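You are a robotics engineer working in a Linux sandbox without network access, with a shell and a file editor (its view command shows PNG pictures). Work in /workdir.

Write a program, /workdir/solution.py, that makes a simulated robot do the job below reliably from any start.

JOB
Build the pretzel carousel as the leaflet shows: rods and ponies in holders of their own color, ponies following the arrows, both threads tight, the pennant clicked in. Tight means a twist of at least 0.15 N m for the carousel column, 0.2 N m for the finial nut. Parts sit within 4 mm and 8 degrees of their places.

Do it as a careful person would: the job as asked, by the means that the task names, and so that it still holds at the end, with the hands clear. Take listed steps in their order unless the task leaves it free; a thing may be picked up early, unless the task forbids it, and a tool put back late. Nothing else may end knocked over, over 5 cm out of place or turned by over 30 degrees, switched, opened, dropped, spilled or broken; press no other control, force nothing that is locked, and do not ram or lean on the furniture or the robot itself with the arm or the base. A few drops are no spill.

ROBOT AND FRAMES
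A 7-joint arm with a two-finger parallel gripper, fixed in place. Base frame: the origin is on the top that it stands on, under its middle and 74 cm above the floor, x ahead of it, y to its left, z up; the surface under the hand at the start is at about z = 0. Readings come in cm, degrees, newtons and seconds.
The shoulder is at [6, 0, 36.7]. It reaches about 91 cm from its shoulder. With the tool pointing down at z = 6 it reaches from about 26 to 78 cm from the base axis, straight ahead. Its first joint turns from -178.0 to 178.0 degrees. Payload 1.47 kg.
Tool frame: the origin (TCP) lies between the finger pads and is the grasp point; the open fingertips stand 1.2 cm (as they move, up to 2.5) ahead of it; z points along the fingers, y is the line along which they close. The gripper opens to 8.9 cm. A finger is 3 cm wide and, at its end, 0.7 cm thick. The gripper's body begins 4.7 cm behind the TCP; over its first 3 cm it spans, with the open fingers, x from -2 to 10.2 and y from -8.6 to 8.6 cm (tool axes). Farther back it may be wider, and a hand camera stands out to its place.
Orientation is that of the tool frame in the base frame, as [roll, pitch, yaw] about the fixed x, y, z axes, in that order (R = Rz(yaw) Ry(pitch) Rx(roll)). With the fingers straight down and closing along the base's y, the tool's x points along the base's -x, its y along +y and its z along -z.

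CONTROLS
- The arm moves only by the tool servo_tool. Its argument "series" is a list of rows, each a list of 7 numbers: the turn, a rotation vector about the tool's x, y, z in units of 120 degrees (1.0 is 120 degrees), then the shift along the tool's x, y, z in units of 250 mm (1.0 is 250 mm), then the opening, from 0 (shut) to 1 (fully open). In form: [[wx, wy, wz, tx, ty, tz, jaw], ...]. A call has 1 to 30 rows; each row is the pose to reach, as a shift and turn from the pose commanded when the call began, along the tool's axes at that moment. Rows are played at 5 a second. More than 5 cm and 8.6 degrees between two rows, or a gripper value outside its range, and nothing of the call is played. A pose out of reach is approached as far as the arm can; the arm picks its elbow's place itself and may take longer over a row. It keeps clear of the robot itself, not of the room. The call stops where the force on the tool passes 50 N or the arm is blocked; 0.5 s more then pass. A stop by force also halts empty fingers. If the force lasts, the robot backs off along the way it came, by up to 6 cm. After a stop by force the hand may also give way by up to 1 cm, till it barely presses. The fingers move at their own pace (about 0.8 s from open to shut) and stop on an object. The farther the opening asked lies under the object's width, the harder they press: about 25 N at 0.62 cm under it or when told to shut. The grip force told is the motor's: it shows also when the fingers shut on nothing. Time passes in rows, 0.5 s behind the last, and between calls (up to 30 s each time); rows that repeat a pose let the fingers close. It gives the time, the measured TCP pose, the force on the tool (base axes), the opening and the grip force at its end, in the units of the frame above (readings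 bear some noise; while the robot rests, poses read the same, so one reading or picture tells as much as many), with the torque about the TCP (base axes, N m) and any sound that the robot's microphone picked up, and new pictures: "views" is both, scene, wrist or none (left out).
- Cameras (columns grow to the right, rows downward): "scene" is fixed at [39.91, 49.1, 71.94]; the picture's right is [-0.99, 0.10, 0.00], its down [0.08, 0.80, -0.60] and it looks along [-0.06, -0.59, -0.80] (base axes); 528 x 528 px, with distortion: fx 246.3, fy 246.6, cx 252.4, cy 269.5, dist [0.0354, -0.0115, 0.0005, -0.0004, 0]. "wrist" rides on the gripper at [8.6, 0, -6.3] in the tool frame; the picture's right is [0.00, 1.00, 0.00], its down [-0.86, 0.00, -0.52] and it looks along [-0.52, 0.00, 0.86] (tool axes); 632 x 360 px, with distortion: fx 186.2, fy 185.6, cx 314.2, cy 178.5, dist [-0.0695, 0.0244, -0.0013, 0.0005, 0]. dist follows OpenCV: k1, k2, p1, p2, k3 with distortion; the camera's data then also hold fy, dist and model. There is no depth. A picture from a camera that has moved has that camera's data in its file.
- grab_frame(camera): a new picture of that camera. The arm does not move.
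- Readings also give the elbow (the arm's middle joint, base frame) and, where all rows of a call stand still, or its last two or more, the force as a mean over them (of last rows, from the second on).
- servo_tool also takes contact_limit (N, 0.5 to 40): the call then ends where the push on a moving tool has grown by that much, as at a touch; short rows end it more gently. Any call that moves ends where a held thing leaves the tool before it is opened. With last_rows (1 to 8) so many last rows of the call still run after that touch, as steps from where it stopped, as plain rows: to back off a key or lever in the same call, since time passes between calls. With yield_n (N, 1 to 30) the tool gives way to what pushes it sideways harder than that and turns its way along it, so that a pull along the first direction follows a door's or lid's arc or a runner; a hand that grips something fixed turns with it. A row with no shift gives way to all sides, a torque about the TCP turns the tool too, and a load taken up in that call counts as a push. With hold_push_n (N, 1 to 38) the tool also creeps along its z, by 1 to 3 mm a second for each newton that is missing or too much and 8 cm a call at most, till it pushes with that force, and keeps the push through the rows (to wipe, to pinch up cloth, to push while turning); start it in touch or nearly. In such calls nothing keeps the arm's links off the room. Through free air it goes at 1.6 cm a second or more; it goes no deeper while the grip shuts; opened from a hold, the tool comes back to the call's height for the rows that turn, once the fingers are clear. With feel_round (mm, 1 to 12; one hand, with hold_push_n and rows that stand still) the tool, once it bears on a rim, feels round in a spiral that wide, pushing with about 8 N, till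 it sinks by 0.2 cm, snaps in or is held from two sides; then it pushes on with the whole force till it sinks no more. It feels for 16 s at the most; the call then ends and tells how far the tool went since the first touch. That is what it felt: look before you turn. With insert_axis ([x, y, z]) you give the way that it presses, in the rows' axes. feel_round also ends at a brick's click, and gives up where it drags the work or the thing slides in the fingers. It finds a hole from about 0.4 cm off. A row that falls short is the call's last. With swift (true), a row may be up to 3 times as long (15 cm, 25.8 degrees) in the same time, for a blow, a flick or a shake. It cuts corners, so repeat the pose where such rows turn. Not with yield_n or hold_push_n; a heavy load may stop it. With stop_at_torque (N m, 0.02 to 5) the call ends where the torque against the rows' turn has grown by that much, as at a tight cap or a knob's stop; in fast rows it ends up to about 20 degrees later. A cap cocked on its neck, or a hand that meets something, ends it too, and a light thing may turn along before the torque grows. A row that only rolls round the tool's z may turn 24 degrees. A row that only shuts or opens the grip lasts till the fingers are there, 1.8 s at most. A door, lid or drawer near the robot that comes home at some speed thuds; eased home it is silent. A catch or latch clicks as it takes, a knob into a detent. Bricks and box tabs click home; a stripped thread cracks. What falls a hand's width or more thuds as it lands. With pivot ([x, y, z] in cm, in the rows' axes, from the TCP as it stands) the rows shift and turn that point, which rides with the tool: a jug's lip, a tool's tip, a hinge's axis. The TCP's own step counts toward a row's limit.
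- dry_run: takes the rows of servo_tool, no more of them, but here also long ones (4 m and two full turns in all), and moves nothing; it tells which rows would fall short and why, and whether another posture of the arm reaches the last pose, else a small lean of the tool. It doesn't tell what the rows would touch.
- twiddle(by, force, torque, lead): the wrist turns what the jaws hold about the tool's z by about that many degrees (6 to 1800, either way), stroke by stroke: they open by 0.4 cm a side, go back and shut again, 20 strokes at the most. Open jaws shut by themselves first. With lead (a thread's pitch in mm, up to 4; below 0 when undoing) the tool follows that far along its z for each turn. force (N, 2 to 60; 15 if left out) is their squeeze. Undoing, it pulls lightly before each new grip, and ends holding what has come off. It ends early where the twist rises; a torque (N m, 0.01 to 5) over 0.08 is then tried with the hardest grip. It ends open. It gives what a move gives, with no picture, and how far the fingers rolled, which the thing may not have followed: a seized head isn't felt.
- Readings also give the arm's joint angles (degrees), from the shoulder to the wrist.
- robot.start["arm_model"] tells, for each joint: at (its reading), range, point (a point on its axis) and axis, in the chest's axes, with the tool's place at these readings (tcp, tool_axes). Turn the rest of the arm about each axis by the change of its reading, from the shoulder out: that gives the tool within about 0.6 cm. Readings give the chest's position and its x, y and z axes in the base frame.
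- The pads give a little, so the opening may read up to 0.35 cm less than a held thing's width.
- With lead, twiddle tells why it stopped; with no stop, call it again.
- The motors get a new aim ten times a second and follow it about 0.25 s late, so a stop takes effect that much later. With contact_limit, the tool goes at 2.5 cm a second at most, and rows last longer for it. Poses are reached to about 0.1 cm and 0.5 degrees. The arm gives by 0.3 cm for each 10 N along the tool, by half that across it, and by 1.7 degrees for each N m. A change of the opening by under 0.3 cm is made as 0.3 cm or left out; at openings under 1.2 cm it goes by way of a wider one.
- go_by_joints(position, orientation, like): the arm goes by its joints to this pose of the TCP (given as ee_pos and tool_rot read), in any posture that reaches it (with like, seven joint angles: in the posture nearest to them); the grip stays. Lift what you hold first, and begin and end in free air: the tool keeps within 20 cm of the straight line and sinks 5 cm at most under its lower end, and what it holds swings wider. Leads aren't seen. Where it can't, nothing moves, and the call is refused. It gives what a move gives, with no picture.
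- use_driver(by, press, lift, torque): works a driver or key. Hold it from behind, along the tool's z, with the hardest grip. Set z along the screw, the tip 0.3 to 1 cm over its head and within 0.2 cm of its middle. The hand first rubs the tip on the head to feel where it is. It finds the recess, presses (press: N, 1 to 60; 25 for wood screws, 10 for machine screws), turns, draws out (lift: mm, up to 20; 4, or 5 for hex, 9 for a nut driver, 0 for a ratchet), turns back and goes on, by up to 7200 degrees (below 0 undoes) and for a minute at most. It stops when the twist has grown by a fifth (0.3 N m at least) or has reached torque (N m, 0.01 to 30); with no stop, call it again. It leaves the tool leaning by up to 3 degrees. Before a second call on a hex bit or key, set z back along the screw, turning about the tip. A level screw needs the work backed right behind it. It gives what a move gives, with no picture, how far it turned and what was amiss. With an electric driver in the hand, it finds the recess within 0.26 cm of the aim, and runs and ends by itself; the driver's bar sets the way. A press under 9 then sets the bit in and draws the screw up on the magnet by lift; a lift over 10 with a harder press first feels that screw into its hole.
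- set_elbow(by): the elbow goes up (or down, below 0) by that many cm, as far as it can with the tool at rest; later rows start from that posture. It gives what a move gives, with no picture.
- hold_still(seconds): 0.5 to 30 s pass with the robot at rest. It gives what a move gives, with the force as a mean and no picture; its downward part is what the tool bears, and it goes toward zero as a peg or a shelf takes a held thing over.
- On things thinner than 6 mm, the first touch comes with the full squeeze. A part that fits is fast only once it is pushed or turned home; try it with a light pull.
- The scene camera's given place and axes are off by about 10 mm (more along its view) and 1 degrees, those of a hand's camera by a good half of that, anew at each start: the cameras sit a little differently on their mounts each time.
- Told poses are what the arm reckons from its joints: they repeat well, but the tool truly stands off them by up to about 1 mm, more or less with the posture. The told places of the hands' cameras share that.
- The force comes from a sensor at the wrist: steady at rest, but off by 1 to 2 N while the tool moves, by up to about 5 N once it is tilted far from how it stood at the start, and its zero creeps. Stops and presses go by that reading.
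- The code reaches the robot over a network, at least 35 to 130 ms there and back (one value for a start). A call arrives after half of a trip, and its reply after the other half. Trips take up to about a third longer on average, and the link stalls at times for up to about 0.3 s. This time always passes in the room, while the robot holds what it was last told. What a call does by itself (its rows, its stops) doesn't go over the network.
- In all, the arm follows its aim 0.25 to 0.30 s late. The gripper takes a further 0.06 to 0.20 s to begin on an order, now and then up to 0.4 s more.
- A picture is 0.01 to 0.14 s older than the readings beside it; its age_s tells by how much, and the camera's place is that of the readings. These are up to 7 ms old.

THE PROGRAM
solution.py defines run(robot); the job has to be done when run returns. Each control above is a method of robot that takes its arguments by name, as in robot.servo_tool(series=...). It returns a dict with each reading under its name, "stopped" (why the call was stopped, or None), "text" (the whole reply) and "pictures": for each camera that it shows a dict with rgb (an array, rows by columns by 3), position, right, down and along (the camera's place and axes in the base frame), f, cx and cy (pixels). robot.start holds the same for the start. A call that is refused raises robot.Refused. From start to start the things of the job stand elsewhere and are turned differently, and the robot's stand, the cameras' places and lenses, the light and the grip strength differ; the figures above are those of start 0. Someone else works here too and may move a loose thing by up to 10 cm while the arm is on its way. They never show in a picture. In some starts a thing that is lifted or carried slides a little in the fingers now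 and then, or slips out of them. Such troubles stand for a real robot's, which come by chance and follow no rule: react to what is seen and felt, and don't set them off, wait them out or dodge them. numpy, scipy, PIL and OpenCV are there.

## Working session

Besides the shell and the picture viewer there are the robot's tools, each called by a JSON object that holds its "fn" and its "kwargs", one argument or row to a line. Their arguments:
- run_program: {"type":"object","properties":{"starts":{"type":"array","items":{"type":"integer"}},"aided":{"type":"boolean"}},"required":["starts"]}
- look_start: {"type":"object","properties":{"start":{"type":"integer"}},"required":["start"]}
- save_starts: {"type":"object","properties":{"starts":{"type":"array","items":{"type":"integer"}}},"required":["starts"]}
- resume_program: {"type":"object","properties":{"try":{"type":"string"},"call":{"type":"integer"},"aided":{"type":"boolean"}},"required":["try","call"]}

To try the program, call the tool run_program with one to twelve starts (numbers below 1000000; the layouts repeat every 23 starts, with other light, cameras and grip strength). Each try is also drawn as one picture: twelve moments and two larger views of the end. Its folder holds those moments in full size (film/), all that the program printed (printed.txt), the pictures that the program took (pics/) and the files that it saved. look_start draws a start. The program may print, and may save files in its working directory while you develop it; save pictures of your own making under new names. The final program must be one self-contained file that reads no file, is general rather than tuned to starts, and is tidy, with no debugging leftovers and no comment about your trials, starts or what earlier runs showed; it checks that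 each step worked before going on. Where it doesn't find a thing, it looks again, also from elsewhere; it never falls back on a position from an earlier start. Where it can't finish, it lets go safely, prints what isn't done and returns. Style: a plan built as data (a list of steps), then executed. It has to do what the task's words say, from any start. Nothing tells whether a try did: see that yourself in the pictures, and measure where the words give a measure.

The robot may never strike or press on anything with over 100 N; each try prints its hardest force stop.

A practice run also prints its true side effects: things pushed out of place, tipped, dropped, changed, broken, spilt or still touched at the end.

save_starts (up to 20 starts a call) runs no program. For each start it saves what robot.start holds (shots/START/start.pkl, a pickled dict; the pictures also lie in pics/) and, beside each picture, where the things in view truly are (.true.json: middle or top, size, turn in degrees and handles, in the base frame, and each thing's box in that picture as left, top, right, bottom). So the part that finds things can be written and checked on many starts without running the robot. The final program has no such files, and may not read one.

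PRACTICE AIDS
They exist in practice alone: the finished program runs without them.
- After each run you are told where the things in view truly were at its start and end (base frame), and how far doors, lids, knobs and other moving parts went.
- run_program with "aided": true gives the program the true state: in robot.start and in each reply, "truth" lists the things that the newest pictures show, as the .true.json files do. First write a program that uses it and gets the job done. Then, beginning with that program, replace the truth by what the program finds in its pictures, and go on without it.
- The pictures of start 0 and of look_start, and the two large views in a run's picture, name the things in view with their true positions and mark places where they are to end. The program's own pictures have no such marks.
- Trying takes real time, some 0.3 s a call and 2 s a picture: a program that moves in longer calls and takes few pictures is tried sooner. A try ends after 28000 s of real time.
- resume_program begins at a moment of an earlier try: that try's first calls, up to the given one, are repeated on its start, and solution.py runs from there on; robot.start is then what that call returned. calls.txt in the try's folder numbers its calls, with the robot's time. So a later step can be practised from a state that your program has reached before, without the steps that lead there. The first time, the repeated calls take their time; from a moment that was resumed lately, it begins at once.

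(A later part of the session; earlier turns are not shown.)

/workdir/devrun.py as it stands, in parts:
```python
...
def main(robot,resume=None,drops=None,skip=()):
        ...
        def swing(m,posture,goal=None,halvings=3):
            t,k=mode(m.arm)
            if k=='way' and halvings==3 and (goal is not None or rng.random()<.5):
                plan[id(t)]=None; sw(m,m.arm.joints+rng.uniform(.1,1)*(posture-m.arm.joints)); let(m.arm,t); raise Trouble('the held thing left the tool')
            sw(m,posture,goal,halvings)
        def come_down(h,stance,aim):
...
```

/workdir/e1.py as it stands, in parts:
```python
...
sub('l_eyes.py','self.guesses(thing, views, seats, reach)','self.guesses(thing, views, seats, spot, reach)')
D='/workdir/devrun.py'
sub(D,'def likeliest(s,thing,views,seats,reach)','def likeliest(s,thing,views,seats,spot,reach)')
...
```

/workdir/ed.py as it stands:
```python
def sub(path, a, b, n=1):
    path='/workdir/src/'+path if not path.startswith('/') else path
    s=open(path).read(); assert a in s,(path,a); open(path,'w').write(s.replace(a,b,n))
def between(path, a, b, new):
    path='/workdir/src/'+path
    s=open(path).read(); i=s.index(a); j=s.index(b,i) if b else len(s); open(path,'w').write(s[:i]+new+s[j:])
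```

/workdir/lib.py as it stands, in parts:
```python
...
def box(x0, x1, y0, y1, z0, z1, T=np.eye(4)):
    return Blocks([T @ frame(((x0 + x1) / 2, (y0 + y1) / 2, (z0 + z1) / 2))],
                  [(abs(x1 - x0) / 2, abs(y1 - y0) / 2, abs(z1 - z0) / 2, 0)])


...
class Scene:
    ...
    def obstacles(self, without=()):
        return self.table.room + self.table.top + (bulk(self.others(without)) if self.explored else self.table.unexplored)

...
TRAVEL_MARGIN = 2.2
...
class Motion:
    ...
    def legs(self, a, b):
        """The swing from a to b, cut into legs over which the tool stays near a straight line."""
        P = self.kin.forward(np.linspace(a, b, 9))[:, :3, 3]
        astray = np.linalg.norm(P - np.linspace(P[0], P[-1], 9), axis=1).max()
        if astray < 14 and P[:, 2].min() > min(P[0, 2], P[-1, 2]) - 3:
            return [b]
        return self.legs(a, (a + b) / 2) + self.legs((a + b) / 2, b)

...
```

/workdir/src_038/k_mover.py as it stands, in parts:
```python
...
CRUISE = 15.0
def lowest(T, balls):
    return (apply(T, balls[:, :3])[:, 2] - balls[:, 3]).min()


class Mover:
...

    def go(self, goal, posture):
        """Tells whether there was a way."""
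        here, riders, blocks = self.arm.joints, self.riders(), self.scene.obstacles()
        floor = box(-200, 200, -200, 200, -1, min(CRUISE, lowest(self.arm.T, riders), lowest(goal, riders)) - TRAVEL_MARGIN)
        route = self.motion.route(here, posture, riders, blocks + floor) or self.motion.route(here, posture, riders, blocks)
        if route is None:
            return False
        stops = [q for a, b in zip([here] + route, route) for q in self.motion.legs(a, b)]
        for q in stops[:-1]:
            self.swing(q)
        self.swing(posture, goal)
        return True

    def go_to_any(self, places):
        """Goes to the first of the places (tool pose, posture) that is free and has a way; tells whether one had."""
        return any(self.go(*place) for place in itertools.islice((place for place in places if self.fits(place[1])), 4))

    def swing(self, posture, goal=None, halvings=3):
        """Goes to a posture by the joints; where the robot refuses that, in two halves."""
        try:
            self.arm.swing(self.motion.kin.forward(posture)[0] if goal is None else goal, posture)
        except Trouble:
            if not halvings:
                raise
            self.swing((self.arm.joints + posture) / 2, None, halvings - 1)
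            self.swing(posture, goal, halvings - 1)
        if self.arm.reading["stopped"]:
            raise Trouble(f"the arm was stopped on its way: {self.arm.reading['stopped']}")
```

```bash
cd /workdir; cat src/n_hands.py src/q_job.py
```

```text
# ---------------------------------------------------------------- taking and putting

TOUCH = 3.0
BUMP = 7.0
NUDGES = [(0, 0, 0), (0.13, 0, 0), (-0.13, 0, 0), (0, 0.2, 0), (0, -0.2, 0), (0.26, 0, 0), (-0.26, 0, 0)]


class Hands:
    """Takes things and puts them in their seats, by sight and by touch."""

    def __init__(self, eyes, planner):
        self.eyes, self.planner, self.mover, self.arm = eyes, planner, eyes.mover, eyes.arm
        self.grip, self.misses, self.last_aim, self.way_back = Grip(np.eye(4), 0, 0), 0, np.eye(4), []

    def checked(self, goal):
        """The goal, provided it is near enough to the one that was planned for."""
        if norm((goal - self.last_aim)[:3, 3]) > 1.2 or turn_between(goal, self.last_aim) > 9:
            raise Trouble("things don't stand as planned")
        return goal

    def come_down(self, stance, aim):
        """Follows a stance's path down to its gate, toward the tool pose that aim() makes out; gives that pose."""
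        tool, gate, clear = stance.path
        self.last_aim = tool
        if not self.mover.go(clear, stance.posture):
            raise NoWay("there is no free way")
        lift, out = (gate - tool)[:3, 3], (clear - gate)[:3, 3]
        self.way_back = [clear[:3, 3]]
        for offset in (lift + out * np.clip((3.5 - lift[2]) / norm(out), 0, 1), lift):
            goal = self.checked(aim())
            self.arm.slide(shifted(goal, offset), contact_limit=BUMP)
            if norm((self.arm.T - shifted(goal, offset))[:3, 3]) > 1.2:
                raise Trouble("something is in the way")
        self.way_back.insert(0, goal[:3, 3] + lift)
        return goal

    def withdraw(self):
        """Goes back the way the hand came; where the arm is in its own way, with the elbow set anew."""
        while self.way_back:
            goal = frame(self.way_back.pop(0), self.arm.asked[:3, :3])
            for rise in (6, -12, None):
                if self.arm.slide(goal, 1.2) or self.arm.reading["stopped"] or not rise:
                    break
                with contextlib.suppress(Trouble):
                    self.arm.call("set_elbow", self.arm.asked, by=rise)

    def enclose(self, thing, grip, stance):
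        """Brings the open fingers round a thing."""
        def aim():
            self.eyes.track(thing, [self.eyes.look()])
            return thing.T @ grip.pose

        self.arm.set_jaws(grip.opening)
        goal = self.come_down(stance, aim)
        if not self.arm.slide(goal, 0.4, contact_limit=TOUCH + 1) and norm((self.arm.T - goal)[:3, 3]) > 0.25 + grip.brush:
            raise Trouble(f"the fingers don't get round the {thing}", thing)
        self.grip = grip

    def holds(self):
        return abs(self.arm.width - self.grip.width) < 0.45 and self.arm.reading["gripper_force"] > 3

    def shut(self, thing):
        self.arm.set_jaws(self.grip.width - thing.shape.squeeze)
        if not self.holds():
            raise Missing(thing)

    def take(self, thing, grip, stance):
        self.enclose(thing, grip, stance)
        unloaded = self.arm.force[2]
        self.shut(thing)
        gripped = self.arm.T
        if thing.host and thing.host.shape is TRAY:
            self.arm.slide(frame(self.way_back[0], self.arm.asked[:3, :3]), 1.2)
            if unloaded - self.arm.force[2] > 1.15:
                self.arm.slide(gripped, 0.4, contact_limit=BUMP)
                raise Trouble(f"the {thing} is stuck in the {thing.host}", thing)
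        off = untwist(inv(gripped) @ thing.T @ grip.pose) * (1, 0, 1, 0, 1, 0)
        thing.put(twist(off) @ inv(grip.pose) @ flat(0, 0, grip.swivel), self.arm, thing.rest)
        self.misses = 0
        self.withdraw()
        self.check_hold(thing)

    def check_hold(self, thing):
        if not self.holds():
            raise Missing(thing)

    def height_over(self, goal):
        return (self.arm.T - goal)[2, 3]

    def touch_down(self, thing, goal, depth):
        """Goes down till the held thing bears; tells whether that is near the goal."""
        for push, pace in ((TOUCH, 0.1 if thing.shape is PONY else 0.25), (TOUCH + 1, 0.1)):
            if self.arm.slide(shifted(goal, -UP), pace, contact_limit=push):
                raise Trouble(f"nothing bears the {thing}")
            self.check_hold(thing)
            if self.height_over(goal) < depth / 2:
                return True
        return False

    def poke_round(self, thing, aim, seat):
        """Lifts the held thing off the rim and tries places close by; tells whether it went in."""
        for nudge in NUDGES:
            self.arm.slide(shifted(self.arm.asked, 0.5 * UP))
            target = shifted(self.checked(aim()), seat_pose(seat)[:3, :3] @ nudge)
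            self.arm.slide(shifted(target, max(self.height_over(target), seat.depth + 0.3) * UP), contact_limit=BUMP)
            if self.touch_down(thing, target, seat.depth):
                return True
        return False

    def feel_round(self, thing, aim, seat):
        """Rubs the held thing round on the rim; tells whether it went in, though it may have slid in the fingers."""
        goal = aim()
        for _ in range(3):
            self.arm.play([np.zeros(6)] * 3, hold_push_n=5, feel_round=4, insert_axis=(-self.arm.T[2, :3]).tolist())
            self.check_hold(thing)
            if self.height_over(goal) < (1.8 if thing.shape in SLIM and self.arm.reading["stopped"] else seat.depth / 2):
                return True
        return False

    def lower(self, thing, seat, stance):
        """Lets the held thing down till it bears in the seat; gives its turn there."""
        turn = min(seat.turns, key=lambda turn: turn_between(seat_pose(seat, turn) @ inv(thing.local), stance.path[0]))

        def goal():
            return seat_pose(seat, turn) @ inv(thing.local)

        def aim():
            self.check_hold(thing)
            views = [self.eyes.look()]
            self.eyes.track_in_hand(thing, views)
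            if seat.host and seat.host.shape in CARRIERS:
                self.eyes.track(seat.host, views, seat_pose(seat)[:3, 3])
            return shifted(goal(), self.eyes.hole_offset(seat, views))

        if seat.host and thing.shape in (GUIDE, CANOPY):
            self.eyes.track(seat.host, self.eyes.views_of(seat.host.T[:3, 3], 38, lean=0))
        self.come_down(stance, aim)
        if not self.touch_down(thing, goal(), seat.depth) and self.height_over(aim()) > (seat.depth / 2 if seat.host else 2.5):
            search = self.poke_round if thing.shape is PONY else self.feel_round
            if not (seat.host and search(thing, aim, seat)):
                raise Trouble(f"the {thing} doesn't go in", seat.host)
        return turn

    def let_go(self, thing, seat, turn):
        thing.settle(seat, turn)
        self.arm.set_jaws(self.grip.opening)
        self.withdraw()

    def lay_down(self, thing):
        """Lays the held thing on the bare table, however it is held, and looks how it has come to lie."""
        if not self.mover.go_to_any(self.planner.lay_downs(thing, self.mover.riders(), self.arm.joints)):
            raise NoWay(f"there is no place for the {thing}")
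        self.last_aim, self.way_back = self.arm.T, [self.arm.T[:3, 3] + 2 * UP]
        self.release_below()
        self.eyes.locate(thing, [])

    def release_below(self):
        """Goes straight down till the hand or its load bears, lets go there and withdraws."""
        self.arm.slide(shifted(self.arm.T, -self.arm.T[2, 3] * UP), 0.4, contact_limit=TOUCH)
        self.arm.set_jaws(self.grip.opening)
        for thing in self.arm.guests[:]:
            thing.lay(thing.T)
        self.withdraw()

    def plan_put_down(self, thing, seat):
        return self.planner.put_down(thing, self.grip._replace(pose=inv(thing.local)), seat, self.arm.joints, self.misses)

    def bring(self, thing, seat):
        """Takes a thing to its seat, by way of other places where it needs a new grip. Ends with it still held."""
        self.set_aside(keep=thing)
        for _ in range(5):
            if thing.held:
                move = self.plan_put_down(thing, seat)
            else:
                move = self.planner.next_move(thing, seat, self.arm.joints) or self.planner.snatch(thing, self.arm.joints)
                if not move:
                    break
                self.take(thing, move.grip, move.stances[0])
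            if move and move.seat is seat:
                return self.lower(thing, seat, move.stances[-1])
            self.put_away(thing, move)
        raise NoWay(f"no grip serves for the {thing}", None if thing.host else thing)

    def put_away(self, thing, move):
        """Puts the held thing into the move's seat, or on the table where there is none."""
        if move and move.seat:
            self.let_go(thing, move.seat, self.lower(thing, move.seat, move.stances[-1]))
        else:
            self.lay_down(thing)

    def set_aside(self, keep=None):
        """Frees the hand of what it holds."""
        for thing in [thing for thing in self.arm.guests if thing is not keep]:
            self.put_away(thing, self.plan_put_down(thing, None))

    def back_out(self):
        """Breaks off what the hand was at; gives the thing that has left it, if one has."""
        dropped = None if self.holds() else next(iter(self.arm.guests), None)
        if self.arm.asked_width < self.grip.width and (dropped or not self.arm.guests):
            self.arm.set_jaws(self.grip.opening)
        if not dropped:
            self.planner.failed.append(self.last_aim)
            self.misses += 1
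        self.withdraw()
        return dropped

    def press(self, force, most, done=lambda: False):
        """Pushes straight down, bit by bit, till done, or till the force or the longest way is reached."""
        start, zero = self.arm.T, self.arm.force[2]
        step = np.r_[-0.1 * start[2, :3], np.zeros(3)]
        for _ in range(25):
            if done() or self.arm.force[2] - zero > force or (start - self.arm.T)[2, 3] > most:
                break
            self.arm.play([step, step])

    def wrench(self, thing, enough):
        """Turns the enclosed thing clockwise about its axis till the twist is enough; gives the twist that was felt."""
        def twist_now():
            lever = (self.arm.T - thing.T)[:3, 3] / 100
            return self.arm.reading["torque"][2] + np.cross(lever, self.arm.force)[2]

        zero, felt = twist_now(), [0.0, 0.0]
        self.shut(thing)
        axis, start = frame(thing.T[:3, 3]), shifted(self.arm.T, -0.1 * UP)
        for angle in range(3, 37, 3):
            self.arm.slide(axis @ flat(0, 0, -angle) @ inv(axis) @ start, turn=1.6)
            felt.append(twist_now() - zero)
            if sorted(felt)[-2] > enough:
                break
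        self.arm.set_jaws(self.grip.opening)
        self.arm.slide(shifted(start, 0.1 * UP))
        return sorted(felt)[-2]


# ---------------------------------------------------------------- the job

THREAD_PITCH = 1.35
TRIES = 9

# For each thread: how far it goes down (cm), the twist at which spinning ends, the one asked for and the one aimed at.
Thread = collections.namedtuple("Thread", "travel snug tight firm")
THREADS = {COLUMN: Thread(0.5, 0.12, 0.15, 0.21), NUT: Thread(0.85, 0.25, 0.2, 0.25)}


class Job:
    """Carries out the plan step by step, checks each step and mends what it can."""

    def __init__(self, robot):
        self.arm, self.kit, self.motion = Arm(robot), Kit(), Motion(robot.start)
        self.scene = Scene(Table([View(picture) for picture in robot.start["pictures"].values()]))
        self.eyes, self.planner = Eyes(Mover(self.arm, self.motion, self.scene)), Planner(self.motion, self.scene)
        self.hands, self.plan = Hands(self.eyes, self.planner), []

    def prepare(self):
        """Looks the kit over and makes the plan."""
        self.eyes.study(self.kit, self.eyes.take_stock(self.kit))
        self.plan = make_plan(self.kit, self.motion.kin.shoulder)

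    def find_again(self, thing):
        """Looks for a thing anew; its steps are then open again."""
        steps = [step for step in self.plan if step.thing is thing]
        for step in steps:
            step.done = False
        self.eyes.locate(thing, [step.seat for step in steps])

    def confirm(self, thing, views=()):
        """Makes sure that a thing sits where it was put; where that isn't plain at a glance, it is looked for."""
        seat = thing.seat
        with in_thought([thing]):
            plain = self.eyes.sees(thing, views or [self.eyes.look()], LEANING, least=0.55)
        if not plain:
            self.find_again(thing)
        if thing.seat is not seat:
            raise Trouble(f"the {thing} doesn't sit right")

    def enclose(self, thing, grips):
        self.hands.set_aside()
        move = self.planner.hold(thing, grips, near=self.arm.joints)
        if not move:
            raise NoWay(f"the {thing} can't be reached")
        self.hands.enclose(thing, move.grip, move.stances[0])

    def make_room_round(self, base, _):
        """Shifts the bare base where the hand can't get all round it."""
        if base.guests:
            return
        if base.held:
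            self.hands.set_aside()
        caution, self.motion.caution = self.motion.caution, 1.3 * self.motion.caution
        site = self.planner.better_site(base, [step for step in self.plan if step.seat])
        self.motion.caution = caution
        if site:
            self.hands.let_go(base, site, self.hands.bring(base, site))
            self.eyes.track(base, [self.eyes.look()])

    def seat(self, thing, seat):
        if thing.seat is not seat:
            self.hands.let_go(thing, seat, self.hands.bring(thing, seat))
        self.confirm(thing)

    def look_over(self, base, _):
        """Makes sure from all sides that no rod or pony has been knocked."""
        sides = heading(base.T[:3, 3] - self.motion.kin.shoulder) + np.array([-135, -45, 45, 135])
        views = [view for side in sides for view in self.eyes.views_of(base.T[:3, 3] + 6 * UP, 28, side, 5)]
        self.eyes.track(base, views or [self.eyes.look()])
        for thing in self.kit.rods + self.kit.ponies:
            self.confirm(thing, views)

    def screw_on(self, thing, seat):
        thread, grips = THREADS[thing.shape], thing.shape.rests["upright"].grips
        if thing.seat is seat:
            self.enclose(thing, suited(grips, seat))
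        else:
            thing.settle(seat, self.hands.bring(thing, seat))
        slid = self.hands.height_over(thing.T @ self.hands.grip.pose)
        if slid > 0.3:
            self.arm.set_jaws(self.hands.grip.opening)
            self.arm.slide(shifted(self.arm.T, -slid * UP), 0.2, contact_limit=TOUCH)
        start, roll = self.arm.T, self.arm.joints[6]
        if not any(self.arm.call("twiddle", by=1800, torque=thread.snug, lead=THREAD_PITCH)["stopped"] for _ in range(5)):
            raise Trouble(f"the thread of the {thing} doesn't take", thing)
        drift = (self.arm.T - start)[:3, 3] * (1, 1, 0)
        seat.host.local, thing.local = shifted(seat.host.T, drift), shifted(seat.pose, -thread.travel * UP)
        self.hands.way_back = [p + drift for p in self.hands.way_back]
        self.arm.set_jaws(self.hands.grip.opening)
        widest = max(grip.width for grip in grips)
        if self.hands.grip.width < widest:
            self.hands.withdraw()
            self.enclose(thing, [grip for grip in grips if grip.width == widest])
        else:
            self.arm.roll(roll - self.arm.joints[6])
        felt = self.hands.wrench(thing, thread.firm)
        self.hands.withdraw()
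        self.confirm(thing)
        if felt < thread.tight + 0.01:
            raise Trouble(f"the {thing} took a twist of only {felt:.2f} N m")

    def click_in(self, thing, seat):
        def clicked():
            return self.arm.clicks > 0

        if thing.seat is not seat:
            self.arm.clicks = 0
            turn = self.hands.bring(thing, seat)
            self.hands.press(12, 0.6, clicked)
            self.hands.let_go(thing, seat, turn)
        if not clicked():
            self.enclose(thing, PENNANT_PUSHES)
            self.hands.press(38, 1.5, clicked)
            self.hands.withdraw()
        self.confirm(thing)
        if not clicked():
            raise Trouble(f"the {thing} didn't click")

    def recover(self, trouble):
        """Gets the hand free and finds again what has gone astray."""
        lost = self.hands.back_out() or trouble.thing
        if lost and not lost.held and lost.host and not self.eyes.sees(lost.root(), [self.eyes.look()], NEARLY_KNOWN):
            self.find_again(lost.root())
        if lost:
            self.find_again(lost)

    def carry_out(self, step):
        self.motion.caution = 0.5 if step.put_off else 1.0
        getattr(self, step.skill)(step.thing, step.seat)
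        step.done, self.planner.failed = True, []
        print("done:", step)

    def next_step(self):
        """The step to try next; None when all are done, or when a stage can't be finished."""
        left = [step for step in self.plan if not step.done]
        ready = [step for step in left if step.stage == left[0].stage and step.tries < TRIES]
        return min(ready, key=lambda step: (not step.thing.held, step.put_off), default=None)

    def execute(self):
        while step := self.next_step():
            try:
                self.carry_out(step)
            except Trouble as trouble:
                print(f"{step}: {trouble}")
                step.tries += 1
                step.put_off += isinstance(trouble, NoWay)
                try:
                    self.recover(trouble)
                except Trouble as further:
                    print(f"{step}: {further}")
                    step.tries += 1
                    step.put_off += 1

    def stand_down(self):
        """Leaves the hand empty and clear; where no place can be planned, the load is set down right below."""
        with contextlib.suppress(Trouble):
            if not self.hands.back_out():
                self.hands.set_aside()
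        with contextlib.suppress(Trouble):
            if self.arm.guests and self.hands.holds():
                self.hands.way_back = [self.arm.T[:3, 3]]
                self.hands.release_below()
            self.hands.withdraw()


def run(robot):
    job = Job(robot)
    try:
        job.prepare()
    except Trouble as trouble:
        print(f"not done: the whole job, because {trouble}")
        return
    job.execute()
    job.stand_down()
    for step in job.plan:
        if not step.done:
            print("not done:", step)
```

```bash
cd /workdir; cat ed.py; cat t_hand2.py; cat t_loc2.py; cat src/g_fit.py
```

```text
def sub(path, a, b, n=1):
    path='/workdir/src/'+path if not path.startswith('/') else path
    s=open(path).read(); assert a in s,(path,a); open(path,'w').write(s.replace(a,b,n))
def between(path, a, b, new):
    path='/workdir/src/'+path
    s=open(path).read(); i=s.index(a); j=s.index(b,i) if b else len(s); open(path,'w').write(s[:i]+new+s[j:])
from dv import *
import devrun,os,copy
def mount_of(st):
    d=(rdir('033',st)+rdir('032',st))[0]; return devrun.load(sorted(glob.glob(d+'/s[0-9]*.pkl'))[-1])
if not os.path.exists('hand2.pkl'):
    C=[]
    for d in rdir('033'):
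        loc=None
        for f in sorted(glob.glob(d+'/s[0-9]*.pkl')):
            e=devrun.load(f); t=next(iter(e.arm.guests),None)
            if not t or t.shape is not PONY: loc=None; continue
            if loc is None: loc=t.local
            if e.arm.width>5 and t.T[2,2]>.8: C.append((d,int(f[-7:-4]),loc,t.colour,e.mount))
    for d in rdir('034')+rdir('036')+rdir('035'):
        m=mount_of(d.split('start')[1]).mount; loc=None; keep=0
        for f in sorted(glob.glob(d+'/p[0-9]*.pkl')):
            p=pickle.load(open(f,'rb')); H=frame(p['ee_pos'],rpy(p['tool_rot']))
            x=[x for x in p['truth'] if 'pony' in x['name'] and norm(x['centre']-H[:3,3])<3]
            if not(5<p['w']<5.4 and x): loc=None; continue
            x=x[0]
            if loc is None and x['tilt']<2: loc=inv(H)@flat(*x['centre'][:2],x['yaw'],x['centre'][2]-3); keep=0
            if loc is not None and (x['tilt']>2 or norm(apply(H@loc,(0,0,3))-x['centre'])>.3): C.append((d,int(f[-7:-4]),loc,x['name'].split()[0],m))
    pickle.dump(C,open('hand2.pkl','wb'))
C=pickle.load(open('hand2.pkl','rb'))
E0=devrun.load(rdir("033","3")[0]+"/s062.pkl"); E0.scene.things=[]
def run(c):
    d,n,loc,col,m=c; v=pview(d+'/p%03d.pkl'%n,m); p=v.pic; e=E0; e.arm.reading=dict(ee_pos=p['ee_pos'],tool_rot=p['tool_rot'],gripper_width=p['w'])
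    t=e.arm.guests[0]; t.local=loc; t.colour=col; T0=t.T
    x=[x for x in p['truth'] if col+' pony'==x['name'] and norm(x['centre']-e.arm.T[:3,3])<4]
    if not x: return None
    x=x[0]; e.track_in_hand(t,[v]); T=t.T
    err=(apply(T,(0,0,3))-x['centre'])@T[:3,:3]; tilt=np.degrees(np.arccos(min(1,T[2,2])))
    return err,tilt,x['tilt'],Rotation.from_matrix(T0[:3,:3].T@T[:3,:3]).as_rotvec(degrees=True),v,t
if __name__=='__main__':
    R=[];t0=time.time();ims=[]
    for c in C:
        r=run(c)
        if not r: continue
        R.append((*r[0],r[1]-r[2],r[2]))
        if abs(r[1]-r[2])>2.5 or np.abs(r[0]).max()>0.35:
            print(c[0][-11:],c[1],r[0],'tilt %.0f/%d'%r[1:3],r[3].round(0)); ims.append(overlay([r[5]],r[4],250,label=c[0][-11:]+' %d'%c[1]))
    R=np.array(R); print(len(R),'%.2fs'%((time.time()-t0)/len(R)))
    for m in (R[:,4]<3,R[:,4]>=3): print(m.sum(),R[m].mean(0),R[m].std(0))
    if ims: sheet(ims[:20],5)
from t_loc import *
from t_job import why
ims=[]
for a in sys.argv[1:]:
    eyes,t,seats,spot,reach,V=case(a); t0=time.time()
    c,T=eyes.likeliest(t,V,seats,spot,reach); t.lay(T,seats); print(a,'conv %.2f'%c,apply(T,(0,0,3)),t.rest,'%.0fs'%(time.time()-t0))
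    ims+=[overlay([t],v,300,pad=30) for v in V[:4]]
    pl=Planner(eyes.motion,eyes.scene)
    for c in (1,.5):
        eyes.motion.caution=c; m=pl.snatch(t,eyes.arm.joints); print('  caution',c,m and (float(round(m.cost,1)),float(m.grip.width),float(m.grip.opening)))
        if m: break
    if not m:
        S=Stances(pl,t,[g for g in t.shape.rough if (t.T@g.pose)[2,2]<-.3]); rows=[]
        for k,(g,T) in enumerate(S.ways):
            tool=T@g.pose; rows.append((bool(S.postures[k]),S.blocks.gap(moved_balls(tool,np.r_[finger_balls(g.opening),finger_balls(g.width)])),S.blocks.gap(moved_balls(tool,palm_balls(g.opening))),t.blocks().gap(moved_balls(tool,hand_balls(g.opening)))))
        R=np.array(rows); ok=R[:,0]>0
        print('   ',len(R),'ik',ok.sum(),'best fing/palm/own',R[ok][np.argsort(-np.minimum(R[ok,1],R[ok,2]))[:3],1:].round(2).tolist())
sheet(ims,4)
# ---------------------------------------------------------------- things and where they sit

# A place for a thing: 'turns' are the yaws that fit as well, 'lift' is how far above it the thing is free,
# 'depth' how far it goes in below the last rim that could hold it up, 'spins' whether the hand turns round there,
# 'guide' a loose plate that it passes on the way in.
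Seat = collections.namedtuple("Seat", "host pose turns lift depth spins rest guide",
                              defaults=(ROUND, 1.0, 1.2, False, "upright", None))


class Thing:
    """Something on the table. Its pose is kept relative to its host, so it follows whatever it stands in."""

    def __init__(self, name, shape, colour=None, berths=()):
        self.name, self.shape, self.colour, self.berths = name, shape, colour, berths
        self.host, self.local, self.seat, self.guests, self.marks = None, np.eye(4), None, [], []
        self.rest = next(iter(shape.rests))

    def __str__(self):
        return f"{self.colour} {self.name}" if self.colour else self.name

    @property
    def T(self):
        return self.host.T @ self.local if self.host else self.local

    @property
    def held(self):
        return self.host.held if isinstance(self.host, Thing) else self.host is not None

    def put(self, local, host=None, rest="upright", seat=None):
        if self.host:
            self.host.guests.remove(self)
        if host:
            host.guests.append(self)
        self.host, self.local, self.rest, self.seat = host, local, rest, seat
        return self

    def settle(self, seat, turn=0.0):
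        return self.put(seat.pose @ flat(0, 0, turn), seat.host, seat.rest, seat)

    def lay(self, T, seats=()):
        """Takes a pose in which the thing was seen: in one of the seats, or else loose and named by its nearest rest."""
        for seat in seats:
            D = inv(seat_pose(seat)) @ T
            if norm(D[:2, 3]) < 0.45 and -1 < D[2, 3] < 0.45 and D[2, 2] > math.cos(math.radians(10)):
                aligned = seat.turns is ROUND or any(abs(wrap(yaw_of(D) - turn)) < 6 for turn in seat.turns)
                return self.put(inv(seat.host.T) @ T, seat.host, seat.rest, seat if aligned else seat._replace())
        spun = [T @ flat(0, 0, turn) for turn in (range(360) if self.shape.turns is ROUND else (0,))]
        name, T = max(itertools.product(self.shape.rests, spun), key=lambda way: self.shape.rests[way[0]].pose[2, :3] @ way[1][2, :3])
        on_top = T[2, 3] > self.shape.rests[name].pose[2, 3] + 0.3
        return self.put(T, None, name, Seat(None, T, lift=3.0) if on_top else None)

    def grips(self):
        """The grips for the way it lies; none where it lies askew."""
        pose, grips = self.shape.rests[self.rest]
        return grips if pose[2, :3] @ self.T[2, :3] > math.cos(math.radians(10)) else []

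    def painted(self, spots):
        """Coloured spots of its shape as (colour, points in the base frame)."""
        return [(self.colour if colour == "own" else colour, apply(self.T, P)) for colour, P in spots]

    def root(self):
        return self.host.root() if isinstance(self.host, Thing) else self

    def family(self):
        return [self] + [member for guest in self.guests for member in guest.family()]

    def blocks(self):
        return self.shape.blocks.moved(self.T)


def bulk(things):
    return sum((thing.blocks() for thing in things), Blocks())


@contextlib.contextmanager
def in_thought(things):
    """Lets things be moved in the scene, and puts them back afterwards."""
    before = [(thing.local, thing.host, thing.rest, thing.seat) for thing in things]
    try:
        yield
    finally:
        for thing, state in zip(things, before):
            thing.put(*state)


def seat_pose(seat, turn=0.0):
    return (seat.host.T if seat.host else np.eye(4)) @ seat.pose @ flat(0, 0, turn)


class Scene:
    """The table and the things on it, as last seen."""

    def __init__(self, table):
        self.table, self.things, self.explored = table, [], False

    def others(self, things=()):
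        return [thing for thing in self.things if thing not in things and not thing.held]

    def vacant(self, seats, thing):
        """Those of the seats that are free for a thing."""
        return [seat for seat in seats if not any(norm((other.T - seat_pose(seat))[:3, 3]) < 1
                                                  for other in self.others([thing, seat.host]))]

    def roomy(self, thing):
        """Whether a thing lies well away from all else."""
        return (self.table.room + bulk(self.others(thing.family()))).gap(moved_balls(thing.T, thing.shape.balls)) > 5

    def obstacles(self, without=()):
        return self.table.room + self.table.top + (bulk(self.others(without)) if self.explored else self.table.unexplored)

    def spots(self, thing, shoulder, rest="upright", apart=8):
        """Seats on the bare table: roomy ones at a handy distance from the arm first."""
        P = apply(self.table.T, grid(*(np.arange(-h, h, 2.0) for h in self.table.half)).reshape(-1, 3))
        balls = moved_balls(thing.shape.rests[rest].pose, thing.shape.balls)
        middle = (balls.min(axis=0) + balls.max(axis=0))[:2] / 2
        size = (np.linalg.norm(balls[:, :2] - middle, axis=1) + balls[:, 3]).max()
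        blocks = self.table.room + bulk(self.others(thing.family()))
        foot, waist, head = (blocks.nearest(P + z * UP) for z in (1, 8, 20))
        foot = np.minimum(foot, waist) - size
        cost = (((np.linalg.norm((P - shoulder)[:, :2], axis=1) - 44) / 12) ** 2 + 4 * np.maximum(0, 1 - head / 26)
                + 1.5 * np.maximum(0, 1 - foot / 8) + np.linalg.norm(P - thing.T[:3, 3], axis=1) / 50)
        cost[(foot < 1.5) | (self.table.inset(P) < size + 3)] = np.inf
        while np.isfinite(cost.min()):
            p = P[np.argmin(cost)]
            cost[np.linalg.norm(P - p, axis=1) < apart] = np.inf
            if rest == "upright":
                yield Seat(None, flat(*p[:2], yaw_of(thing.T)))
                continue
            for yaw in heading(p - shoulder) + np.array([70, -70]):
                yield Seat(None, flat(*p[:2], yaw) @ flat(*-middle) @ thing.shape.rests[rest].pose, (0,), rest=rest)


# ---------------------------------------------------------------- fitting outlines to pictures

def seen_outline(things, view, hiders):
    """Points on the things' outlines that the view should show, their pixels and the outline's normals there."""
    rows = []
    for thing in things:
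        for solid in thing.shape.solids:
            W = thing.T @ solid.T
            r = solid.outline(apply(inv(W), view.eye))
            rows.append(np.c_[apply(W, r[:, :3]), r[:, 3:6] @ W[:3, :3].T, r[:, 6:] @ W[:3, :3].T])
    rows = np.concatenate(rows)
    rows = rows[view.inside(view.project(rows[:, :3]), 5)]
    for blocks, grow in ((bulk(things), -0.06), (hiders, 0.1), (view.gripper if things[0].held else view.hand, 0.15)):
        rows = rows[~blocks.hides(view.eye, rows[:, :3], grow)]
    P, along = rows[:, :3], rows[:, 3:6] / np.linalg.norm(rows[:, 3:6], axis=1, keepdims=True)
    uv = view.project(P)
    tangent = view.project(P + 0.01 * along) - uv
    normal = tangent[:, ::-1] * (-1, 1) / (np.linalg.norm(tangent, axis=1, keepdims=True) + 1e-12)
    outward = ((view.project(P + 0.01 * rows[:, 6:]) - uv) * normal).sum(axis=1, keepdims=True)
    return P, uv, normal * np.sign(outward)


def edge_offsets(view, uv, normal, radius):
    """Pixels along each normal to the nearest clear edge, or nan. A wide search heeds only where the table begins."""
    steps = np.arange(-radius - 1, radius + 1.01, 0.25)
    line = sample(view.likeness("table") if radius > 6 else view.smooth, uv[:, None] + normal[:, None] * steps[:, None])
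    change, steps = line[:, 8:] - line[:, :-8], steps[4:-4]
    contrast = 50 * change if radius > 6 else np.linalg.norm(change, axis=2)
    peaks = np.zeros(contrast.shape, bool)
    peaks[:, 2:-2] = (contrast[:, 2:-2] >= contrast[:, 1:-3]) & (contrast[:, 2:-2] > contrast[:, 3:-1])
    k = np.clip(np.argmax(peaks * contrast * np.exp(-0.5 * (steps / radius) ** 2), axis=1), 2, len(steps) - 3)
    i = np.arange(len(k))
    a, b, c = contrast[i, k - 2], contrast[i, k], contrast[i, k + 2]
    offset = steps[k] + 0.5 * np.clip(0.5 * (a - c) / np.minimum(a - 2 * b + c, -1e-6), -1, 1)
    return np.where(peaks[i, k] & (b > 14), offset, np.nan)


class Fit:
    """A thing whose pose is to be fitted: 'spread' tells how far it may be off along and about the axes of the frame
    'about', and 'focus' is a point near which the outline counts most."""

    def __init__(self, thing, scene, spread, about=None, focus=None):
        self.thing, self.spread, self.focus = thing, np.maximum(spread, 1e-4), focus
        self.members = [member for member in thing.family() if norm((member.T - thing.T)[:2, 3]) < 0.5]
        self.hiders = STAND + bulk(scene.others(self.members))
        self.about, self.before = frame(thing.T[:3, 3]) if about is None else about, thing.T
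        self.count, self.match = 0, 0.0

    def weights(self, P):
        return np.ones(len(P)) if self.focus is None else 0.3 + 3 * np.exp(-((P - self.focus) ** 2).sum(axis=1) / 12)

    def set(self, x):
        T = self.about @ twist(x) @ inv(self.about) @ self.before
        self.thing.local = inv(self.thing.host.T) @ T if self.thing.host else T


def slopes(T, P, pull):
    """Change of the pixel offsets with a shift (cm) and a turn (degrees) in the frame T."""
    pull = pull @ T[:3, :3]
    return np.c_[pull, np.cross(apply(inv(T), P), pull) * math.pi / 180]


def adjust(fits, views, radii=(5, 3, 2, 1.5), mount=None):
    """Moves the things till their outlines lie on the pictures' edges; with 'mount' also the camera on its bracket."""
    spread = np.concatenate([fit.spread for fit in fits] + [np.full(6, 1e-4 if mount is None else 0.7)])
    x = np.zeros(len(spread))
    for radius in radii:
        A, b, heed, owner = [], [], [], []
        for (k, fit), view in itertools.product(enumerate(fits), views):
            P, uv, normal = seen_outline(fit.members, view, fit.hiders)
            pull = np.stack([((view.project(P + 0.01 * e) - uv) * normal).sum(axis=1) * 100 for e in np.eye(3)], axis=1)
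            J = np.zeros((len(P), len(x)))
            J[:, 6 * k:6 * k + 6], J[:, -6:] = slopes(fit.about @ twist(x[6 * k:6 * k + 6]), P, pull), -slopes(view.T, P, pull)
            A.append(J)
            b.append(edge_offsets(view, uv, normal, radius))
            heed.append(fit.weights(P))
            owner.append(np.full(len(P), k))
        A, b, heed, owner = map(np.concatenate, (A, b, heed, owner))
        found, b, step = np.isfinite(b), np.nan_to_num(b), np.zeros(len(x))
        for scale in np.maximum(0.35, 0.6 * radius * 0.7 ** np.arange(10)):
            weight = 2 * heed * found / (1 + ((b - A @ step) / scale / 1.5) ** 2) ** 2
            step = np.linalg.solve((A.T * weight) @ A + np.diag(spread ** -2), (A.T * weight) @ b - x / spread ** 2)
        close = found & (np.abs(b - A @ step) < 0.8)
        x += step
        for k, fit in enumerate(fits):
            fit.set(x[6 * k:6 * k + 6])
            fit.count = int((owner == k).sum())
            fit.match = close[owner == k].sum() / max(fit.count, 1)
        for view in views if mount is not None else ():
            view.T = view.told @ mount @ twist(x[-6:])
    return None if mount is None else mount @ twist(x[-6:])
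```

```bash
cd /workdir; cat ep.py ep2.sh lg.py; cat dev.py; cat t_loc.py
```

```text
import sys,re,glob
# ep.py run:start [from to] : drops, locates, shuts, troubles
d=sorted(glob.glob('/workdir/runs/%s_start%s'%tuple(sys.argv[1].split(':'))))[0]
a,b=(int(x) for x in sys.argv[2:4]) if len(sys.argv)>3 else (0,1e9)
L=open(d+'/log.txt').read().split('\n'); n=0; w=9; prev=''; fit=''; pic=''; last=''
def sq(l): return re.sub(' +',' ',l).replace(', ',',').replace('[ ','[').strip()
for i,l in enumerate(L):
    m=re.match(r'(\d+) ',l)
    if m: n=int(m[1])
    out=None
    if ' pic ' in l: pic=l.split()[-1]
    if l.startswith('   fit'): fit=sq(l)
    m=re.search(r' w ([\d.]+) ',l)
    if m:
        w2=float(m[1])
        if 'n1 d0.00' in l and w2<w-.5 and 'c4' in prev.replace("{'contact_limit': ",'c'): out='  shut %.1f>%.1f at %s %s'%(w,w2,*[sq(x) for x in re.findall(r'\[.*?\]',l)[:2]])
        w=w2; prev=l
    if l.startswith('   locate'):
        m=re.match(r'\s+locate (.*?) (\d+) conv (.*?) tilt (\d+)(?: \| at (\[.*?\]) err \[(.*?)\] tilt (\d+))?',l)
        out='  loc %s n%s %s t%s'%m.groups()[:4]+(' true %s t%s e%.1f'%(sq(m[5]),m[7],sum(float(x)**2 for x in m[6].split())**.5) if m[5] else ''); out=out.replace(' pony','')
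    if l.startswith('##') and 'make room' not in l:
        out=sq(re.sub(r'\[\d+s\]','',l[3:])).split(': ',1)[-1][:60]+('  DONE' if 'done:' in l else '')
        if 'not where' in l and L[i-1].startswith('   fit'): out+=' < '+pic+' '+' '.join(re.findall(r'n\d+ m[\d.]+',fit))
    if out and a<=n<=b and out!=last: print(n,out); last=out
python3 ep.py "$@" | grep -v "rod\|shut 2.[568]>1.[46]\|column\|shut 3.[49]>2.[28]\|shut 6.[45]>5.[23]" | sed 's/the held thing left the tool/left/; s/ is not where it was/ missing/; s/seat the //' | cut -c1-100 | awk '{k=$0; sub(/^[0-9]+ /,"",k); if(c[k]++<2) print}'
import sys,re,glob
d=sorted(glob.glob('/workdir/runs/%s_start%s'%tuple(sys.argv[1].split(':'))))[0]
L=open(d+'/log.txt').read().split('\n'); a=int(sys.argv[2]); b=int(sys.argv[3]); on=False
for l in L:
    m=re.match(r'(\d+) ',l)
    if m: on=a<=int(m.group(1))<=b
    if on:
        l=re.sub(r"\{'contact_limit': ([\d.]+)\}",r'c\1',l); l=re.sub(r' t [\d.]+','',l); l=l.replace(', ',',').replace('servo ','')
        if 'v' not in sys.argv[4:]: l=re.sub(r' T \[.*?\]','',l)
        if 'q' not in sys.argv[4:]: l=re.sub(r' q \[.*?\]| dq3 -?0','',l)
        if 'mean force' in l: l=re.sub(r"'mean force: \[.*?\]',?",'',l)
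        if l.strip() not in('','[]'): print(re.sub(' +',' ',l)[:230])
# development wrapper: logs every call and keeps every picture
import sys; sys.path.insert(0,'/workdir')
import pickle, time, numpy as np
SKIP=('time','ee_pos','tool_rot','contact_force','torque','gripper_width','gripper_force','joint angles','elbow','chest position','chest axes',"joints allow a turn about the tool's z of",'stops so far','mean force','hardest press of base, trunk or arm so far')
def P(*a):
    with open('log.txt','a') as f: print(*a,file=f)
class Spy:
    def __init__(s,r): s.r=r; s.start=r.start; s.Refused=r.Refused; s.last=r.start; s.n=0; s.calls=0; s.truth=None
    def __getattr__(s,name):
        def f(**k):
            s.calls+=1
            try: l=getattr(s.r,name)(**k)
            except s.Refused as e: s.calls-=1; P(s.calls,name,'REFUSED',e,{a:np.round(b,1).tolist() for a,b in k.items() if a in('position','orientation','like')}); raise
            if name=='grab_frame':
                d=dict(l['pictures'][k['camera']]); d.update(ee_pos=s.last['ee_pos'],tool_rot=s.last['tool_rot'],w=s.last['gripper_width'],q=s.last['joint angles'],truth=l.get('truth'))
                s.truth=l.get('truth'); pickle.dump(d,open('p%03d.pkl'%s.n,'wb')); P(s.calls,'pic p%03d'%s.n); s.n+=1
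                return l
            o={a:(np.round(b,2).tolist() if not isinstance(b,str) else b) for a,b in k.items() if a not in('series','views','position','orientation','like')}
            q=np.array(l['joint angles']); ex=''
            if 'like' in k: ex='dq %.0f'%np.abs(q-k['like']).max()
            elif 'series' in k: ex='n%d d%.2f dq3 %.0f'%(len(k['series']),25*np.linalg.norm(k['series'][-1][3:6]),q[2]-s.last['joint angles'][2])
            P(s.calls,name[:5],o or '',ex,'t',l['time'],l['ee_pos'],l['tool_rot'],'F',l['contact_force'],'T',l['torque'],'w',l['gripper_width'],'q',[round(x) for x in q])
            t=[x for x in l['text'].split('\n') if x.split(':')[0] not in SKIP]
            if t: P('   ',[x.replace('the force on the tool changed by as much as was asked','TOUCH').split('; the commanded')[0] for x in t])
            s.last=l
            return l
        return f
import sys; sys.path.insert(0,'/workdir')
import devrun, os
from dv import *
def case(a):
    r,st,n=a.split(':'); d=rdir(r,st)[0]
    eyes,t,seats,spot,reach,nums=devrun.load(d+'/loc%04d.pkl'%int(n))
    return eyes,t,seats,spot,reach,[pview(d+'/p%03d.pkl'%k,eyes.mount) for k in nums]
def crop(v,p,h=60,size=300,label=''):
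    m=v.project(np.array([p]))[0]; k=size/2/h; M=np.array([[k,0,size/2-k*m[0]],[0,k,size/2-k*m[1]]])
    im=cv2.warpAffine(v.rgb.astype(np.uint8)[:,:,::-1],M,(size,size),flags=cv2.INTER_CUBIC); cv2.putText(im,label,(3,14),0,.5,(0,255,255)); return im
if __name__=='__main__':
    p=[float(x) for x in sys.argv[1].split(',')]; ims=[]
    for a in sys.argv[2:]:
        eyes,t,seats,spot,reach,V=case(a); print(a,spot,reach)
        ims+=[crop(v,p,label=a) for v in V]
    sheet(ims,4)
```

```bash
cd /workdir; python3 - <<'E'
from ed import *
between('k_mover.py','    def go(self','    def go_to_any','''    def stops(self, goal, posture):
        """The postures to pass before the given one, or None where there is no way."""
        here, riders, blocks = self.arm.joints, self.riders(), self.scene.obstacles()
        floor = box(-200, 200, -200, 200, -1, min(CRUISE, lowest(self.arm.T, riders), lowest(goal, riders)) - TRAVEL_MARGIN)
        route = self.motion.route(here, posture, riders, blocks + floor) or self.motion.route(here, posture, riders, blocks)
        return route and [q for a, b in zip([here] + route, route) for q in self.motion.legs(a, b)][:-1]

    def go(self, goal, posture):
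        """Tells whether there was a way. Where the arm takes another posture than planned, the rest is planned anew."""
        for _ in range(4):
            stops = self.stops(goal, posture)
            if stops is None:
                break
            if all(self.swing(q) for q in stops):
                self.swing(posture, goal)
                return True
        return False

''')
sub('k_mover.py','''"""Goes to a posture by the joints; where the robot refuses that, in two halves."""''','''"""Goes to a posture by the joints, in two halves where the robot refuses; tells whether it took that posture."""''')
sub('k_mover.py','''{self.arm.reading['stopped']}")
''','''{self.arm.reading['stopped']}")
        return np.abs(self.arm.joints - posture).max() < 35
''')
sub('/workdir/devrun.py','''            sw(m,posture,goal,halvings)''','''            return sw(m,posture,goal,halvings)''')
E
grep -h -o "go_by.* dq [0-9]*" runs/03[3-9]*/log.txt runs/040*/log.txt | awk '{print int($NF/10)*10}' | sort -n | uniq -c; sh ep2.sh 040:20 | tail -40
```

```text
   4035 0
     75 10
      7 20
      4 30
      3 40
      1 50
      1 80
      1 120
702   loc yellow n6 0.77 t23 true [67.8,-22.5,4.0] t24 e0.1
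702 no grip serves for the purple pony
717 DROP blue pony [31. -46.5 44.1]
727   loc blue n3 0.37 t69 true [40.6,-40.8,5.6] t0 e14.8
737   loc blue n6 0.18 t72 true [40.6,-40.8,5.6] t0 e14.1
752   loc blue n7 0.29 t160 true [40.6,-40.8,5.6] t0 e93.1
752 the blue pony missing
760   shut 6.0>5.3 at [66.81,-24.29,4.3] [155.5,-49.7,83.6]
772   loc yellow n3 0.89 t90 true [41.7,3.0,0.4] t90 e0.1
812 yellow pony  DONE
818 the purple pony missing < p207 n69 m0.38
826   loc purple n3 0.56 t5 true [67.7,-21.1,4.0] t8 e0.1
834   loc purple n6 0.51 t8 true [67.7,-21.1,4.0] t8 e0.2
848 DROP purple pony [43.3 -29.6 17.4]
858   loc purple n3 0.83 t89 true [42.9,-29.8,3.0] t90 e0.1
878   loc purple n3 0.85 t90 true [40.6,0.7,0.4] t90 e0.1
930 things don't stand as planned
941 purple pony  DONE
945 the blue pony missing < p239 n69 m0.19
953   loc blue n3 0.30 t65 true [40.6,-40.8,5.6] t0 e14.6
961   loc blue n6 0.27 t123 true [40.6,-40.8,5.6] t0 e13.6
977   loc blue n7 0.31 t159 true [40.6,-40.8,5.6] t0 e92.3
977 the blue pony missing
980 the blue pony missing < p253 n72 m0.14
988   loc blue n3 0.31 t27 true [40.6,-40.8,5.6] t0 e14.9
998   loc blue n6 0.20 t87 true [40.6,-40.8,5.6] t0 e37.5
1013   loc blue n7 0.29 t159 true [40.6,-40.8,5.6] t0 e92.5
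1016 the blue pony missing < p267 n74 m0.11
1024   loc blue n3 0.33 t48 true [40.6,-40.8,5.6] t0 e14.2
1034   loc blue n6 0.39 t57 true [40.6,-40.8,5.6] t0 e13.9
1049   loc blue n7 0.32 t129 true [40.6,-40.8,5.6] t0 e93.9
1058   loc blue n4 0.61 t84 true [40.6,-40.8,5.6] t0 e94.4
1058 no grip serves for the blue pony
1066   loc blue n3 0.36 t135 true [40.6,-40.8,5.6] t0 e93.3
1073   loc blue n6 0.35 t43 true [40.6,-40.8,5.6] t0 e100.9
1087   loc blue n7 0.28 t117 true [40.6,-40.8,5.6] t0 e100.2
1090 the arm was stopped on its way: the force on the tool passed
1090 blue pony  DONE
1090 look over the base  DONE
1090 end real 1740s cpu 330s mem 358
```

```bash
cd /workdir; grep -c "don't stand as planned" runs/03[3-9]*/log.txt runs/040*/log.txt | grep -v ":0"; grep -n "p117" runs/040_start20*/log.txt; sh ep2.sh 040:20 380 560
```

```text
runs/038_start7/log.txt:7
runs/038_start8/log.txt:1
runs/038_start9/log.txt:2
runs/039_start1/log.txt:1
runs/040_start20/log.txt:4
1114:505 pic p117
428 purple pony  DONE
441 DROP blue pony [52.9 -30.9 15.7]
444 left
451   loc blue n3 0.71 t90 true [52.5,-33.7,0.4] t90 e0.1
459   shut 3.2>2.0 at [49.76,-35.72,2.92] [-178.3,-0.5,34.2]
471   loc blue n3 0.86 t90 true [42.9,5.0,0.4] t90 e0.1
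541 things don't stand as planned
```

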